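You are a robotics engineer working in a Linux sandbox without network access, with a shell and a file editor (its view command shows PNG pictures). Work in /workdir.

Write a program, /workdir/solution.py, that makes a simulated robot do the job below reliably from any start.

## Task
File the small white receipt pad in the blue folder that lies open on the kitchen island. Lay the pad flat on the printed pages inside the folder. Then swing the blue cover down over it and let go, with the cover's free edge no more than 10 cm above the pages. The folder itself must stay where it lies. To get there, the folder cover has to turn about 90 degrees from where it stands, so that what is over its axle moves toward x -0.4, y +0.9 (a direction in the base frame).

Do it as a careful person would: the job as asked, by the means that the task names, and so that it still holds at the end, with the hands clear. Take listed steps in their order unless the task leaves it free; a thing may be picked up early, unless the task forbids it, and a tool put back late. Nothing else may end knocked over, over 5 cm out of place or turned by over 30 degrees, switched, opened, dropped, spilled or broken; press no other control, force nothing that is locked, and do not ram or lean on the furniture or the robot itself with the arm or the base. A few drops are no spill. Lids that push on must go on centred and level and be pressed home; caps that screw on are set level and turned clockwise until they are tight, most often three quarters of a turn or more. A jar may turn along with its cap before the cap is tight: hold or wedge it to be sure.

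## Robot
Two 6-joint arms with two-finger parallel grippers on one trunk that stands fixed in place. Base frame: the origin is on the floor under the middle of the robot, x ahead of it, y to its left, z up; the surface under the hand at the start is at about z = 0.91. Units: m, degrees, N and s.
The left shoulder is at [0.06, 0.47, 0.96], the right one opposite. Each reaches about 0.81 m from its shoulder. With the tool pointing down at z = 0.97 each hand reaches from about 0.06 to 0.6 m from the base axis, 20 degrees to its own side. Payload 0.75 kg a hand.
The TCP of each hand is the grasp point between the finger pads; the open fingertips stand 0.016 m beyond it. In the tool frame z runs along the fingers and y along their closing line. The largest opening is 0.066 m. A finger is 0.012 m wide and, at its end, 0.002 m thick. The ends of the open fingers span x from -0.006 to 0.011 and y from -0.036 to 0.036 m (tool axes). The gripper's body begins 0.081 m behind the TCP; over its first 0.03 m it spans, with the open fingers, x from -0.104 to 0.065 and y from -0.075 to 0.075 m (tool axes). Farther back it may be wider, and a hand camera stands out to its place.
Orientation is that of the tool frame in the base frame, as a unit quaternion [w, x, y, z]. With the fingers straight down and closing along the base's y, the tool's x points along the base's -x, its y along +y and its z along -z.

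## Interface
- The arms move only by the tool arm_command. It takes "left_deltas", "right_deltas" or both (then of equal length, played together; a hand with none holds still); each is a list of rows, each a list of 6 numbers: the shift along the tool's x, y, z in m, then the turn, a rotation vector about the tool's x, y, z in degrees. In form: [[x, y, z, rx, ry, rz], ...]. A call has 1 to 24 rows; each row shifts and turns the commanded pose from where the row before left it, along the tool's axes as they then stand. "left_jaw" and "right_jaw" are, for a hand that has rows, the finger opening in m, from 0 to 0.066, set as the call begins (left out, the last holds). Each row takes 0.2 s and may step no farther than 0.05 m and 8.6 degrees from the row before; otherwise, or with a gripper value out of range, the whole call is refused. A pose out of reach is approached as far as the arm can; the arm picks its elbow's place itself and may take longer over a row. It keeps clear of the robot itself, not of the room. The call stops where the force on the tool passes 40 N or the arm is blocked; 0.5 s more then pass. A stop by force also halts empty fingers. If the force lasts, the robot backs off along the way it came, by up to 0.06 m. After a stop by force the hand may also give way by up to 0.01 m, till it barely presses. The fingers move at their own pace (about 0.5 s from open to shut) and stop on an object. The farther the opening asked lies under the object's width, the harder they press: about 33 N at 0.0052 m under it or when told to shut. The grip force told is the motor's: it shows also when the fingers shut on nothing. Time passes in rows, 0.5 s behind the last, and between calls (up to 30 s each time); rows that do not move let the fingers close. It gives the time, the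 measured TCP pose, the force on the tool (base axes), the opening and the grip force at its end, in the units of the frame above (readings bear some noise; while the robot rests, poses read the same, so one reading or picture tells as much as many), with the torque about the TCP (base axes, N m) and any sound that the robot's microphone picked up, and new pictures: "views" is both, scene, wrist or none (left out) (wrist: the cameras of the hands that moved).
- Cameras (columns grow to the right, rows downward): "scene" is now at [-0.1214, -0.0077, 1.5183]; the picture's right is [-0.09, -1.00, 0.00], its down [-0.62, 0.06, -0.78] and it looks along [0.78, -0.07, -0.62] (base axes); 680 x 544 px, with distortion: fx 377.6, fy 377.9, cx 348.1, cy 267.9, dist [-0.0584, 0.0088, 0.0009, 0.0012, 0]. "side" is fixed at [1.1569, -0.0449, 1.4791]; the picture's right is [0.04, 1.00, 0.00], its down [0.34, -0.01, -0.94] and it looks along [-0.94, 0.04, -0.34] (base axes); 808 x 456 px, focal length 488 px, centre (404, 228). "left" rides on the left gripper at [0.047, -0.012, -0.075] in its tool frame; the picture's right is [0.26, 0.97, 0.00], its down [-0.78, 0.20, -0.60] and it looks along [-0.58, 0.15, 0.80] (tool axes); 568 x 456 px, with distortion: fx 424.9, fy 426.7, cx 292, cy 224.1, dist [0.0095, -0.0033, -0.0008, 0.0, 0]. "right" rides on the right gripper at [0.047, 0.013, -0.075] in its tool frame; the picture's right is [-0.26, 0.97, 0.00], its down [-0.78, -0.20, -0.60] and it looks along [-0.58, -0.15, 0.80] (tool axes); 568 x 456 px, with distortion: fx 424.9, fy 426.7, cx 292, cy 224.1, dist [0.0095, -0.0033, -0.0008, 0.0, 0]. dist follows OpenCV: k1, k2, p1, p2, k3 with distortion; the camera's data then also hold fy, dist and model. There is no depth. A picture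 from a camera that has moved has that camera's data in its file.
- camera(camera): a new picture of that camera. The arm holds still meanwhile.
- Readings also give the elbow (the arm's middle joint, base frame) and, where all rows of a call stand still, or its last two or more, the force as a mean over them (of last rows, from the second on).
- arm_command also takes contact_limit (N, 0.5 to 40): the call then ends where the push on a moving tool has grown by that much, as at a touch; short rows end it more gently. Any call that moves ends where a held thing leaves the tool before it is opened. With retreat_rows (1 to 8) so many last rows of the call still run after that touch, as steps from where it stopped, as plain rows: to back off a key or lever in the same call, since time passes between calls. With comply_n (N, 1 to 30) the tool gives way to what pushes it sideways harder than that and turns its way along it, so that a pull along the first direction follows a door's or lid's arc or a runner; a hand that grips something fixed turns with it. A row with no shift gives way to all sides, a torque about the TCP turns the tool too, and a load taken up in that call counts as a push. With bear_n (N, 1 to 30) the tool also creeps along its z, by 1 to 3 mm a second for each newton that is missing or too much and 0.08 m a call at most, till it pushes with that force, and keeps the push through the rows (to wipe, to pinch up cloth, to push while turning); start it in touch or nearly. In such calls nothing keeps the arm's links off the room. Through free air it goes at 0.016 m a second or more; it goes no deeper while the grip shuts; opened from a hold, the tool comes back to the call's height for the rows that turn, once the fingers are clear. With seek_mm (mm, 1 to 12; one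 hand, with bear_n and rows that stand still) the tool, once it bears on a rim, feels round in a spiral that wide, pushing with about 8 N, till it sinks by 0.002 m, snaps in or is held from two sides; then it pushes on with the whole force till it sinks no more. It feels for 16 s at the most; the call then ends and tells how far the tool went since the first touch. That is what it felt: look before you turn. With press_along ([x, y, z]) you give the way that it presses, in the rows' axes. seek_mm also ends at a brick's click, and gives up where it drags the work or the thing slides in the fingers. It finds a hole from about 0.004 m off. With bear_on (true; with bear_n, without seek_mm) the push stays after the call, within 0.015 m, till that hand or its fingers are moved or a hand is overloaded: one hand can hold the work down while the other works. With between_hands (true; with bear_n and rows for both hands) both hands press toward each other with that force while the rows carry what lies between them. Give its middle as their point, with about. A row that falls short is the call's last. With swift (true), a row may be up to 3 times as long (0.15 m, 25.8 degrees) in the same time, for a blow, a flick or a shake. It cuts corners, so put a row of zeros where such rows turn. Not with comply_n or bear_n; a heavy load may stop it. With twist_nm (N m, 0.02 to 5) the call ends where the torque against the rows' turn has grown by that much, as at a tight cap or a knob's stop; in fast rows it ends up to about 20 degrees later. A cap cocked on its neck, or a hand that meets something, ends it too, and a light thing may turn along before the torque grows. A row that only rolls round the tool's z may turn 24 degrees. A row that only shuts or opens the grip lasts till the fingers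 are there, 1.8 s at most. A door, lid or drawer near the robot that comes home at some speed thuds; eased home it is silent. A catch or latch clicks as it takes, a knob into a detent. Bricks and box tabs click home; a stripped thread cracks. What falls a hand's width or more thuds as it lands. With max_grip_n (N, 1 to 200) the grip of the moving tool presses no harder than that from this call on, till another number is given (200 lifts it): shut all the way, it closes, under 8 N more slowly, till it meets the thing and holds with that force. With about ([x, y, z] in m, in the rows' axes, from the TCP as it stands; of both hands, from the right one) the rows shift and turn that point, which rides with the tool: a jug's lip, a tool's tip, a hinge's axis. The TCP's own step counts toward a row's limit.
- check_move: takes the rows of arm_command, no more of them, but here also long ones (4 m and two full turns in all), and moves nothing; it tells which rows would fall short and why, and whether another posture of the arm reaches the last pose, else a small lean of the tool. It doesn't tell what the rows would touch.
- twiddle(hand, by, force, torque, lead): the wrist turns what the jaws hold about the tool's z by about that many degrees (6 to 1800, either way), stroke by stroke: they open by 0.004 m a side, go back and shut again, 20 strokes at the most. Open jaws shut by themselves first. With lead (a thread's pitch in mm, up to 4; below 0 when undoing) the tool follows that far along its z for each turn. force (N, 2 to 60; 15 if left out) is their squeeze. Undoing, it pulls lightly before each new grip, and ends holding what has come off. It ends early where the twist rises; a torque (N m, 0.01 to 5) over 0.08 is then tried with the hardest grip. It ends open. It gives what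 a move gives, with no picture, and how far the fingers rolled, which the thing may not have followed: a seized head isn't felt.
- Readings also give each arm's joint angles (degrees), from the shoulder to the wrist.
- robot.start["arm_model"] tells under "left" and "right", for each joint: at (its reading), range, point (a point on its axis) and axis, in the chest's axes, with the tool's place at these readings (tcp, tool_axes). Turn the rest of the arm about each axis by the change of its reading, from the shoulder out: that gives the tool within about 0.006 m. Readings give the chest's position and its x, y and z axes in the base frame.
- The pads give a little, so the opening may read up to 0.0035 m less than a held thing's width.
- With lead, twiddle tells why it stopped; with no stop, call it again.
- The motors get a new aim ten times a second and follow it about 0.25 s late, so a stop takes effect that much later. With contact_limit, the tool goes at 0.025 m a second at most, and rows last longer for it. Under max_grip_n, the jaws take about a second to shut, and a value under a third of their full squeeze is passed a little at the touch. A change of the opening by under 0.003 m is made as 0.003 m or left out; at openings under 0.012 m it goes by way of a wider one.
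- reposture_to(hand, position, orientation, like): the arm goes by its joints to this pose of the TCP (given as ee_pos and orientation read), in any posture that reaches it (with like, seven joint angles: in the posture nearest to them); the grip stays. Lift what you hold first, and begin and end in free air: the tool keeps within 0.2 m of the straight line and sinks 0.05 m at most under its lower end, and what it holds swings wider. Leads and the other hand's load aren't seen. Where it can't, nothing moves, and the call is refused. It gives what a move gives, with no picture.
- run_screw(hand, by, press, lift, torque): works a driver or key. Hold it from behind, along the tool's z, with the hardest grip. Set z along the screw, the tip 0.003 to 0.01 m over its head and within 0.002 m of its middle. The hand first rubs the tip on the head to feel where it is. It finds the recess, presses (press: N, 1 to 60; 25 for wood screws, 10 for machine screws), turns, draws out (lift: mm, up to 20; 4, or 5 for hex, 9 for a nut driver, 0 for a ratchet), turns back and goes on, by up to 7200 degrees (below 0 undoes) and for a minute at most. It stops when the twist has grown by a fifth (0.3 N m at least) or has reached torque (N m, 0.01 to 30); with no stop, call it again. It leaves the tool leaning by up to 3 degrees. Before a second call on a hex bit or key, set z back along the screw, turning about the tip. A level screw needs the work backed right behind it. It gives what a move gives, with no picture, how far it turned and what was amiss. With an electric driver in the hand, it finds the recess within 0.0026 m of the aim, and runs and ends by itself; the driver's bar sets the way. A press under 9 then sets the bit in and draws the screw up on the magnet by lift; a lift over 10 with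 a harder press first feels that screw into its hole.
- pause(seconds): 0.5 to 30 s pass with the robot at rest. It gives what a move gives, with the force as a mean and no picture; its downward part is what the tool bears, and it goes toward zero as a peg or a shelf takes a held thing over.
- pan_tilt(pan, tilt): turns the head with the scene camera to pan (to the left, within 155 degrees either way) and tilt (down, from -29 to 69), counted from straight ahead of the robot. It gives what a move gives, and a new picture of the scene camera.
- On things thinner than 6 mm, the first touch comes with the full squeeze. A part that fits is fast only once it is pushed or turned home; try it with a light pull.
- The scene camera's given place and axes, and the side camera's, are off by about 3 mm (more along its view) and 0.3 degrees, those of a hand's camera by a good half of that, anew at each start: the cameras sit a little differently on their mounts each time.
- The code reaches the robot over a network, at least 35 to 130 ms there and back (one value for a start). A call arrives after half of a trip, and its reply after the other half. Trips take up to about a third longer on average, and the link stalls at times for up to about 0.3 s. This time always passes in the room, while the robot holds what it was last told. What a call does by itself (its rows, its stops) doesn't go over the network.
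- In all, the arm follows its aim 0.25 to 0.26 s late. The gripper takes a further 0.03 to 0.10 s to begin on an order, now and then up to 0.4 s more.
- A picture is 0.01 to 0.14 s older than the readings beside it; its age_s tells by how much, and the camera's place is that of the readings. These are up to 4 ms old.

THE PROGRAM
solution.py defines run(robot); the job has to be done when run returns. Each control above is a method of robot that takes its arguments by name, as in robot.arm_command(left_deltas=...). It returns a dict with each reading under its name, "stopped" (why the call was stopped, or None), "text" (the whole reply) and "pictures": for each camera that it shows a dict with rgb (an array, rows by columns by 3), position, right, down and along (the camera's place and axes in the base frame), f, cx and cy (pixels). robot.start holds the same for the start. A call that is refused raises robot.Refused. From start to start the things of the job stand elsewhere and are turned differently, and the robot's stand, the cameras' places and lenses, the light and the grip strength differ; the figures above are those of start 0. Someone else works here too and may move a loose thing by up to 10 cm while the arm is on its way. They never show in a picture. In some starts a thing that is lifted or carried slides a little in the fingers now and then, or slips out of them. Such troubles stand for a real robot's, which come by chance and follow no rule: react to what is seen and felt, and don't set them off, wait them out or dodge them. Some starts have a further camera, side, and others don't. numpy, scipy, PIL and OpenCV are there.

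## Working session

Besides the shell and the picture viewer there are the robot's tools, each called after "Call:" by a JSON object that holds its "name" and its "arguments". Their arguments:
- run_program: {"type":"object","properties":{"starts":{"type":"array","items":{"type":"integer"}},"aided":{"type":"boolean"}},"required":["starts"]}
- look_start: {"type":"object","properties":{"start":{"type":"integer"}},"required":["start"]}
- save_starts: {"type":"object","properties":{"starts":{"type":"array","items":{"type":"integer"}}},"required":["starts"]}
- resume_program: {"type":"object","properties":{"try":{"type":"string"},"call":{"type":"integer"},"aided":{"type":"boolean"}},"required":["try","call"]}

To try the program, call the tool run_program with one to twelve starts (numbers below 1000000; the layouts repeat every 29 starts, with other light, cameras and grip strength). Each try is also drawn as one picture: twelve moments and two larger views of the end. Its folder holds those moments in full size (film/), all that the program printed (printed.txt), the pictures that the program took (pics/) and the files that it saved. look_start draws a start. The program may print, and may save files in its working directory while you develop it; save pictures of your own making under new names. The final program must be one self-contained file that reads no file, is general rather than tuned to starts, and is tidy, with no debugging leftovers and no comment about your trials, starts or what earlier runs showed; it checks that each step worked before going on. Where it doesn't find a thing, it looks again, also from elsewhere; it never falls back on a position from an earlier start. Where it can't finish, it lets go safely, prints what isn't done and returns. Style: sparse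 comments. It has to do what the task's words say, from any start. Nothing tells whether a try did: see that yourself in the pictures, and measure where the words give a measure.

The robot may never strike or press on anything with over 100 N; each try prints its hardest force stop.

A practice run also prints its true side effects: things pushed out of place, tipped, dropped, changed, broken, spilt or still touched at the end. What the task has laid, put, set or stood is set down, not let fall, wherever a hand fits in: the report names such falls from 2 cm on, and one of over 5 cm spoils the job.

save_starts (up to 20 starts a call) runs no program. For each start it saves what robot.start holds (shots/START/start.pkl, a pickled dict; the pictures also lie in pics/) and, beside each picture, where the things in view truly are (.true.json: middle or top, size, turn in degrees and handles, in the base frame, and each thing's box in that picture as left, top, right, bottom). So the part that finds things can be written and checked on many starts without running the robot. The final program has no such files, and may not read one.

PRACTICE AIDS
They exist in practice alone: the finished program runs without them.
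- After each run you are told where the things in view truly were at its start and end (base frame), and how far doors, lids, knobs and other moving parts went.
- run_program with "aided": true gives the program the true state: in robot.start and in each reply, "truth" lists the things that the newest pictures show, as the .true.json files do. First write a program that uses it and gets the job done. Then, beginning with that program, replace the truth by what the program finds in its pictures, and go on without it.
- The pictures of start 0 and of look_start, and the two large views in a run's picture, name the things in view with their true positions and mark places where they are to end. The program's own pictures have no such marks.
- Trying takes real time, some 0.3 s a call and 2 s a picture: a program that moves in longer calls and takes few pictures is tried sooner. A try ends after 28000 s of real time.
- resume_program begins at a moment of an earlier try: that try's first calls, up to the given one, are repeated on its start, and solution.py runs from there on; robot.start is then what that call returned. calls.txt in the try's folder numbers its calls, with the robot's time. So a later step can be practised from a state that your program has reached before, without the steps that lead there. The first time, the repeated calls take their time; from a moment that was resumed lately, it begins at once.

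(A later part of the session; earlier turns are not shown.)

```bash
cd /workdir && wc -l solution.py && python -m py_compile solution.py && echo ok && sed -n 1,420p solution.py
```

```text
1229 solution.py
ok
"""File the receipt pad in the open folder, then swing the cover down.

The pad is wider than the jaws, so it is slid part way over the island's edge
and taken by its faces. All places are in the frame that the scene camera
sees; each arm learns its own offsets from that frame with its hand camera.
Angles are in radians.
"""
from contextlib import suppress
from functools import cached_property
from itertools import product
from typing import NamedTuple

import cv2
import numpy as np
from scipy.ndimage import gaussian_filter1d, map_coordinates
from scipy.optimize import least_squares, minimize
from scipy.signal import find_peaks
from scipy.spatial.transform import Rotation

DEG = np.pi / 180
X, Y, Z = np.eye(3)

TOP = 0.91
PAD = np.array([0.12, 0.09, 0.008])
FOLDER = np.array([0.30, 0.22, 0.026])
COVER = np.array([0.312, 0.23, 0.004])
PAGES = TOP + FOLDER[2]
HINGE = np.array([-0.156, 0.0, 0.002])
PAGE_PICTURE = np.array([[-0.042, -0.003, 0], [0.128, -0.003, 0], [0.128, 0.058, 0], [-0.042, 0.058, 0]])
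COVER_OPEN = 100 * DEG
STONE_TINT = np.array([1.06, 1.0, 0.92])

TIP = 0.016
WIDE = 0.066
GRASP_JAW = 0.056
GRIP_DEPTH = 0.034
BALANCE = 0.015
PAD_SEEN = 0.48
FOLDER_SEEN = 300
COVER_SHUT = 14 * DEG
AWKWARD = 4.5
ROLLS = np.array([-90, 90]) * DEG


class Failure(Exception):
    """A step could not be done."""


# ---------------------------------------------------------------- geometry

def turn(axis, angle):
    vectors = np.asarray(angle, float)[..., None] * axis
    return Rotation.from_rotvec(vectors.reshape(-1, 3)).as_matrix().reshape(*vectors.shape, 3)


def rotvec(matrix):
    return Rotation.from_matrix(matrix).as_rotvec()


def wrap(angle, period=2 * np.pi):
    return (angle + period / 2) % period - period / 2


def norm(vectors):
    return np.linalg.norm(vectors, axis=-1)


def first(items):
    return items[0]


def lattice(*ranges):
    return np.stack(np.meshgrid(*ranges, indexing='ij'), -1).reshape(-1, len(ranges))


def rectangle(size):
    return np.array([[-1, -1, 0], [1, -1, 0], [1, 1, 0], [-1, 1, 0]]) * size / 2


def outline(corners, per_side):
    share = np.arange(per_side)[:, None] / per_side
    return np.concatenate([a + share * (b - a) for a, b in zip(corners, np.roll(corners, -1, 0))])


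PAD_RIM = outline(rectangle(PAD), 6)


def box_distance(points, centre, axes, size):
    beyond = np.abs((points - centre) @ axes) - np.asarray(size) / 2
    return norm(np.maximum(beyond, 0)) + np.minimum(beyond.max(-1), 0)


class Pose(NamedTuple):
    """A place and its axes (as columns); either may be a stack of many."""
    p: np.ndarray
    R: np.ndarray

    def place(self, points):
        return self.p[..., None, :] + points @ np.swapaxes(self.R, -1, -2)

    def local(self, points):
        return (points - self.p) @ self.R

    def shifted(self, by):
        return Pose(self.p + by, self.R)

    def toward(self, other, share):
        return Pose(self.p + np.multiply.outer(share, other.p - self.p),
                    self.R @ turn(rotvec(self.R.T @ other.R), share))

    def at(self, index):
        return Pose(self.p[index], self.R[index])

    @property
    def yaw(self):
        return np.arctan2(self.R[1, 0], self.R[0, 0])


def level(x, y, z, yaw):
    return Pose(np.stack(np.broadcast_arrays(x, y, z), -1), turn(Z, yaw))


def cover_pose(folder, angle):
    """The cover's middle; x runs from the hinge to the free edge, z out of its outer face."""
    axes = folder.R @ turn(Y, -angle)
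    return Pose(folder.p + folder.R @ HINGE + axes[..., 0] * COVER[0] / 2, axes)


# ------------------------------------------------------------------ vision

class View:
    """A picture with its camera."""

    def __init__(self, picture):
        self.rgb = np.asarray(picture['rgb'], np.float32)
        self.pose = Pose(np.array(picture['position'], float),
                         np.column_stack([picture[k] for k in ('right', 'down', 'along')]))
        self.focal = np.array([picture['f'], picture.get('fy', picture['f'])])
        self.centre = np.array([picture['cx'], picture['cy']])
        self.dist = picture.get('dist', np.zeros(5))
        self.clear = np.ones(self.rgb.shape[:2], np.float32)

    def project(self, points):
        local = self.pose.local(points)
        depth = np.maximum(local[..., 2], 1e-3)
        x, y = np.clip(local[..., 0] / depth, -1.6, 1.6), np.clip(local[..., 1] / depth, -1.4, 1.4)
        k1, k2, p1, p2, k3 = self.dist
        r = x * x + y * y
        gain = 1 + r * (k1 + r * (k2 + r * k3))
        bent = np.stack([x * gain + 2 * p1 * x * y + p2 * (r + 2 * x * x),
                         y * gain + p1 * (r + 2 * y * y) + 2 * p2 * x * y], -1)
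        return bent * self.focal + self.centre

    def flat(self, grid):
        """Log brightness on a grid of places, and which of them are in plain view."""
        pixels = self.project(grid).astype(np.float32)
        cell = norm(grid[0, 0] - grid[0, 1]) * self.focal[0] / norm(grid.mean((0, 1)) - self.pose.p)
        grey = blur(self.rgb.min(2), max(0.4 * cell, 0.3))
        grey = cv2.remap(grey, pixels, None, cv2.INTER_CUBIC, borderMode=cv2.BORDER_REPLICATE)
        return np.log(np.maximum(grey, 0) + 20), cv2.remap(self.plain, pixels, None, cv2.INTER_LINEAR) > 0.99

    @cached_property
    def plain(self):
        return self.clear * (blur(self.blueness(), 1.5) < 0.2)

    def hide(self, centres, radii):
        """Mark the dark pixels inside these spheres as hidden by the robot."""
        mask = np.zeros(self.clear.shape, np.uint8)
        for pixel, depth, radius in zip(self.project(centres), self.pose.local(centres)[:, 2], radii):
            if depth > 0.01:
                cv2.circle(mask, tuple(int(v) for v in pixel), int(self.focal[0] * (radius + 0.02) / depth), 1, -1)
        mask &= (blur(self.rgb.max(2), 1) < 110) & (blur(self.redness(), 1) < 0.5)
        self.clear[cv2.dilate(mask, np.ones((5, 5))) > 0] = 0

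    @cached_property
    def colours(self):
        """Red, green and blue without the camera's cast, judged by the pale parts of the picture."""
        rgb = blur(self.rgb, 0.7)
        pale = rgb[(rgb.min(2) > 0.6 * rgb.max(2)) & (rgb.max(2) > 130) & (rgb.max(2) < 245)]
        cast = np.median(pale / pale[:, 1:2], 0) / STONE_TINT if len(pale) else np.ones(3)
        return np.moveaxis(np.minimum(rgb * cast.max() / cast, 255), 2, 0)

    def blueness(self):
        r, g, b = self.colours
        hue = (g - r) / np.maximum(b - r, 1)
        return np.clip(((b - r) / (b + 10) - 0.10) / 0.2, 0, 1) * np.clip((0.27 - abs(hue - 0.44)) / 0.07, 0, 1)

    def redness(self):
        r, g, b = self.colours
        depth = (r - g) / (r + 10)
        return np.clip((depth - 0.10) / 0.12, 0, 1) * (depth < 0.55) * (abs(g - b) < 0.35 * (r - g))


def blur(image, sigma):
    return cv2.GaussianBlur(np.asarray(image, np.float32), (0, 0), sigma)


def sample(image, rows, columns):
    return map_coordinates(image, [rows, columns], order=1, mode='nearest')


def plane_grid(pose, half_x, half_y, cell):
    xs, ys = np.arange(-half_x, half_x, cell), np.arange(-half_y, half_y, cell)
    return pose.place(lattice(xs, ys, [0.0])).reshape(len(xs), len(ys), 3)


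def climb(score, start, steps):
    """The nearest maximum of score, and its value."""
    simplex = np.vstack([np.zeros(len(steps)), np.eye(len(steps))])
    found = minimize(lambda v: -score(start + v * steps), simplex[0], method='Nelder-Mead',
                     options={'initial_simplex': simplex, 'xatol': 0.02, 'fatol': np.inf})
    return start + found.x * steps, -found.fun


class FolderFit:
    """Rates guesses (x, y, yaw, cover angle) by the blue of the cover and the red picture on the top page."""

    def __init__(self, view):
        self.view = view
        blue = view.blueness()
        self.blue = np.cumsum((2 * blue - 1) * view.clear, 1)
        # Missing red costs little, since the pad may lie on the picture.
        self.red = np.cumsum((1.3 * view.redness() - 0.3) * (1 - blue) * view.clear, 1)

    def enclosed(self, row_sums, points):
        pixels = self.view.project(points)
        following = np.roll(pixels, -1, -2)
        middle, rise = (pixels + following) / 2, (following - pixels)[..., 1]
        sums = sample(row_sums, middle[..., 1], middle[..., 0] - 0.5)
        return (sums * rise).sum(-1) * np.sign((middle[..., 0] * rise).sum(-1))

    def score(self, v, detail=40):
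        folder = level(v[..., 0], v[..., 1], PAGES, v[..., 2])
        cover = cover_pose(folder, v[..., 3]).place(outline(rectangle(COVER), detail))
        picture = folder.place(outline(PAGE_PICTURE, detail // 2))
        return self.enclosed(self.blue, cover) + self.enclosed(self.red, picture)

    def refine(self, guess):
        def rate(v):
            return self.score(v) - 5 * ((v[3] - guess[3]) / DEG) ** 2
        found, _ = climb(rate, guess, np.array([0.01, 0.01, 0.06, 0.02]))
        found, score = climb(rate, found, np.array([0.003, 0.003, 0.02, 0.01]))
        return score, level(found[0], found[1], PAGES, found[2]), found[3]

    def best(self, guesses, count):
        return max(map(self.refine, guesses[np.argsort(-self.score(guesses, 8))[:count]]), key=first)


def find_folder(view):
    """The middle of the top page (x away from the hinge) and the cover's angle, or None."""
    guesses = lattice(np.arange(0.2, 0.76, 0.02), np.arange(-0.4, 0.46, 0.02), np.arange(0, 360, 10) * DEG,
                      [COVER_OPEN])
    score, folder, angle = FolderFit(view).best(guesses, 6)
    return (folder, angle) if score > FOLDER_SEEN else None


def folder_change(view, folder, angle):
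    """The folder and the cover's angle if the picture clearly shows them otherwise than given, else None."""
    fit, given = FolderFit(view), np.array([*folder.p[:2], folder.yaw, angle])
    shifts = np.arange(-0.12, 0.121, 0.02)
    moved = fit.best(given + lattice(shifts, shifts, np.arange(-30, 31, 10) * DEG, [0]), 2)
    swung = fit.best(lattice(*given[:3, None], np.arange(0, 171) * DEG), 1)
    score, folder, angle = max(moved, swung, key=first)
    return (folder, angle) if 0.9 * score > max(fit.score(given), 0) + FOLDER_SEEN else None


def step_profile(view, grid, folder):
    """The step in brightness across each row of the grid, as far as most of the row has it."""
    grey, seen = view.flat(grid)
    seen = cv2.erode((seen & (box_distance(grid, *folder, FOLDER + 0.08) > 0)).astype(np.uint8), np.ones((9, 1)))
    step = np.ma.array(gaussian_filter1d(grey, 1.6, axis=0, order=1), mask=seen == 0)
    pieces = np.ma.column_stack([piece.mean(1) for piece in np.array_split(step, 24, 1)])
    return np.ma.median(pieces, 1).filled(0) * (pieces.count(1) >= 4)


def find_edge(view, folder):
    """The island's front edge (x points onto the top): the first long straight step. None if there is none."""
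    yaws = np.arange(-12, 12.1, 0.4) * DEG
    middles = [level(folder.p[0] - 0.13, folder.p[1] - 0.1, TOP, yaw) for yaw in yaws]
    profiles = np.abs([step_profile(view, plane_grid(middle, 0.17, 0.55, 0.001)[:, ::3], folder) for middle in middles])
    best = (profiles ** 2).sum(1).argmax()
    peaks = find_peaks(profiles[best], height=0.011, distance=8)[0]
    return middles[best].shifted(middles[best].R[:, 0] * (0.001 * peaks[-1] - 0.17)) if len(peaks) else None


def edge_offsets(view, edge, folder):
    """How far inward of edge the steps to brighter lie, in a picture taken from above it."""
    grid = plane_grid(edge.shifted(edge.R @ [0.018, edge.local(view.pose.p)[1], 0]), 0.028, 0.24, 0.001)
    return 0.001 * find_peaks(step_profile(view, grid, folder), height=0.03, distance=4)[0] - 0.01


class PadFit:
    """Rates guesses (x, y, yaw) of the pad's top face in a level patch: blank inside, with a step at its outline."""
    CELL = 0.002
    RIMS = [outline(rectangle(PAD + grow), 30) for grow in (-0.004, 0.004, 0.016)]
    FACE = lattice(np.linspace(-0.052, 0.052, 12), np.linspace(-0.037, 0.037, 8), [0.0])

    def __init__(self, view, middle, half_x, half_y, patterned):
        self.grid = plane_grid(level(*middle, 0.0), half_x + 0.09, half_y + 0.09, self.CELL)
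        self.within = (abs(self.grid - middle)[..., :2] < [half_x, half_y]).all(-1)
        grey, seen = view.flat(self.grid)
        self.layers = np.dstack([grey, seen, 0 * grey])
        seen &= patterned(self.grid)
        if seen.sum() > 500:
            smooth = blur(grey, 2.0)
            bright = np.percentile(smooth[seen], 70)
            rough = np.sqrt(blur((blur(grey, 0.8) - smooth) ** 2, 1.5))
            usual = np.percentile(rough[seen & (smooth > bright - 0.25)], 65) + 1e-6
            blank = np.minimum(2.5 - 5 * rough / usual, (smooth - bright + 0.3) / 0.1)
            self.layers[..., 2] = np.clip(blank, -1, 1) * seen

    def values(self, pose, points):
        """Brightness, visibility and blankness at these points of the pad."""
        cells = ((pose.place(points) - self.grid[0, 0])[..., 1::-1] / self.CELL).astype(np.float32)
        found = cv2.remap(self.layers, cells.reshape(-1, len(points), 2), None, cv2.INTER_LINEAR)
        return np.moveaxis(found.reshape(*cells.shape[:-1], 3), -1, 0)

    def score(self, v):
        pose = self.pose(v)
        inner, outer, ring, face = (self.values(pose, points) for points in (*self.RIMS, self.FACE))
        step = np.arcsinh((inner[0] - outer[0]) / 0.04) * inner[1] * outer[1]
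        step = step.reshape(*step.shape[:-1], 12, -1).mean(-1)
        # One end bears a printed word, so only the blanker end counts.
        rows = face[2].reshape(*step.shape[:-1], 4, -1).mean(-1)
        blank = (rows.sum(-1) - np.minimum(rows[..., 0], rows[..., -1])) / 3
        return 0.6 * np.tanh(np.maximum(step, -0.7 * step) / 2).mean(-1) + 0.32 * blank - 0.08 * ring[2].mean(-1)

    def pose(self, v):
        return level(v[..., 0], v[..., 1], self.grid[0, 0, 2], v[..., 2])

    def nearby(self, guess, reach):
        shifts = np.arange(-reach, reach + 0.001, 0.003)
        guesses = guess + lattice(shifts, shifts, np.array([-4, 0, 4]) * DEG)
        scores = self.score(guesses)
        return scores.max(), guesses[scores.argmax()]

    def refine(self, guess):
        found, score = climb(self.score, np.array(guess), np.array([0.002, 0.002, 0.02]))
        return score, self.pose(found)

    def best(self, allowed=True):
        offsets = plane_grid(level(0, 0, 0, 0.0), 0.0881, 0.0881, self.CELL)
        guesses = []
        for yaw in np.arange(0, 180, 12) * DEG:
            outside = box_distance(offsets, 0, turn(Z, yaw), PAD + Z)
            inner, ring = outside < -0.005, (outside > 0) & (outside < 0.012)
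            scores = cv2.filter2D(self.layers[..., 2], -1, 0.7 * inner / inner.sum() - 0.3 * ring / ring.sum())
            scores[~(self.within & allowed)] = -9
            for _ in range(2):
                place = self.grid[np.unravel_index(scores.argmax(), scores.shape)]
                guesses.append(self.nearby([*place[:2], yaw], 0.021))
                scores[abs(self.grid - place).max(-1) < 0.03] = -9
        return max((self.refine(guess) for _, guess in sorted(guesses, key=first)[-4:]), key=first)


def match_speckles(mine, usable, reference, reach):
    """Pairs of grid cells where patches of mine reappear in reference."""
    half, pairs = 14, []
    rim = half + reach
    usable = cv2.erode(usable.astype(np.uint8), np.ones((2 * half + 5,) * 2))
    for i, j in product(range(rim, mine.shape[0] - rim, 12), range(rim, mine.shape[1] - rim, 12)):
        if not usable[i, j]:
            continue
        match = cv2.matchTemplate(reference[i - rim:i + rim + 1, j - rim:j + rim + 1],
                                  mine[i - half:i + half + 1, j - half:j + half + 1], cv2.TM_CCOEFF_NORMED)
        _, peak, _, (b, a) = cv2.minMaxLoc(match)
        if peak > 0.5 and 0 < min(a, b) and max(a, b) < 2 * reach:
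            before, after = match[[a - 1, a], [b, b - 1]], match[[a + 1, a], [b, b + 1]]
            fine = 0.5 * (before - after) / (before + after - 2 * peak - 1e-6)
            pairs.append([(i, j), fine + [i + a - reach, j + b - reach]])
    return np.array(pairs).reshape(-1, 2, 2)


def locate_camera(view, scene, bare):
    """Correct a hand camera's pose by matching the top's speckles with the scene picture."""
    cell, guess = 0.001, view.pose
    ahead = guess.p + guess.R[:, 2] * 0.22
    grid = plane_grid(level(ahead[0], ahead[1], TOP, 0.0), 0.24, 0.24, cell)
    grey, seen = scene.flat(grid)
    reference, usable = blur(grey, 0.7) - blur(grey, 5), seen & bare(grid)

    def misfit(v, places, pixels):
        view.pose = Pose(guess.p + v[:3], turn(v[3:], 1) @ guess.R)
        return np.concatenate([(view.project(places) - pixels).ravel(), 100 * v[:3], 10 * v[3:]])

    change = np.zeros(6)
    for reach in (50, 12, 4):
        grey, seen = view.flat(grid)
        pairs = match_speckles(blur(grey, 1.6) - blur(grey, 5), usable & seen, reference, reach)
        if len(pairs) >= 10:
            agree = cv2.estimateAffine2D(pairs[:, 0].copy(), pairs[:, 1].copy(), ransacReprojThreshold=2.5)[1]
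            pairs = pairs[agree.ravel() > 0]
        if len(pairs) < (10 if reach > 4 else 25):
            view.pose = guess
            return False
        places = grid[0, 0] + np.pad(pairs, ((0, 0), (0, 0), (0, 1))) * cell
        data = places[:, 1], view.project(places[:, 0])
        change = least_squares(misfit, change, loss='soft_l1', x_scale=0.01, args=data).x
        misfit(change, *data)
    return True


# -------------------------------------------------------------------- arms

TOOL_AXES = np.array([[0.0, 0, 1], [0, 1, 0], [-1, 0, 0]])
# Spheres (x, y, z, radius) in the tool frame; the finger's are for shut jaws, tip first.
FINGER = np.array([[0.002, 0.002, 0.010, 0.007], [0, 0.004, -0.008, 0.010], [0, 0.007, -0.030, 0.015],
                   [0.013, 0.011, -0.060, 0.018], [-0.013, 0.011, -0.060, 0.018]])
HAND = np.array([[x, y, -0.096, 0.02] for x in (-0.018, 0.018) for y in (-0.059, -0.03, 0, 0.03, 0.059)]
                + [[-0.05, 0, -0.11, 0.03], [-0.08, 0, -0.105, 0.032], [-0.08, 0, -0.135, 0.03],
                   [0.045, 0, -0.082, 0.028], [0, 0, -0.135, 0.04], [0, 0, -0.17, 0.04], [0, 0, -0.2, 0.04]])
# How many of an arm's first spheres make up these parts.
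TIPS, FINGERS = 4, 6
LEVERS = np.array([0.45, 0.45, 0.4, 0.2, 0.2, 0.06])


def hand_axes(yaw, pitch, roll=0.0):
    """Tool axes for fingers that point along yaw and, by pitch, downward."""
    return turn(Z, yaw) @ turn(Y, pitch) @ turn(X, roll) @ TOOL_AXES
```

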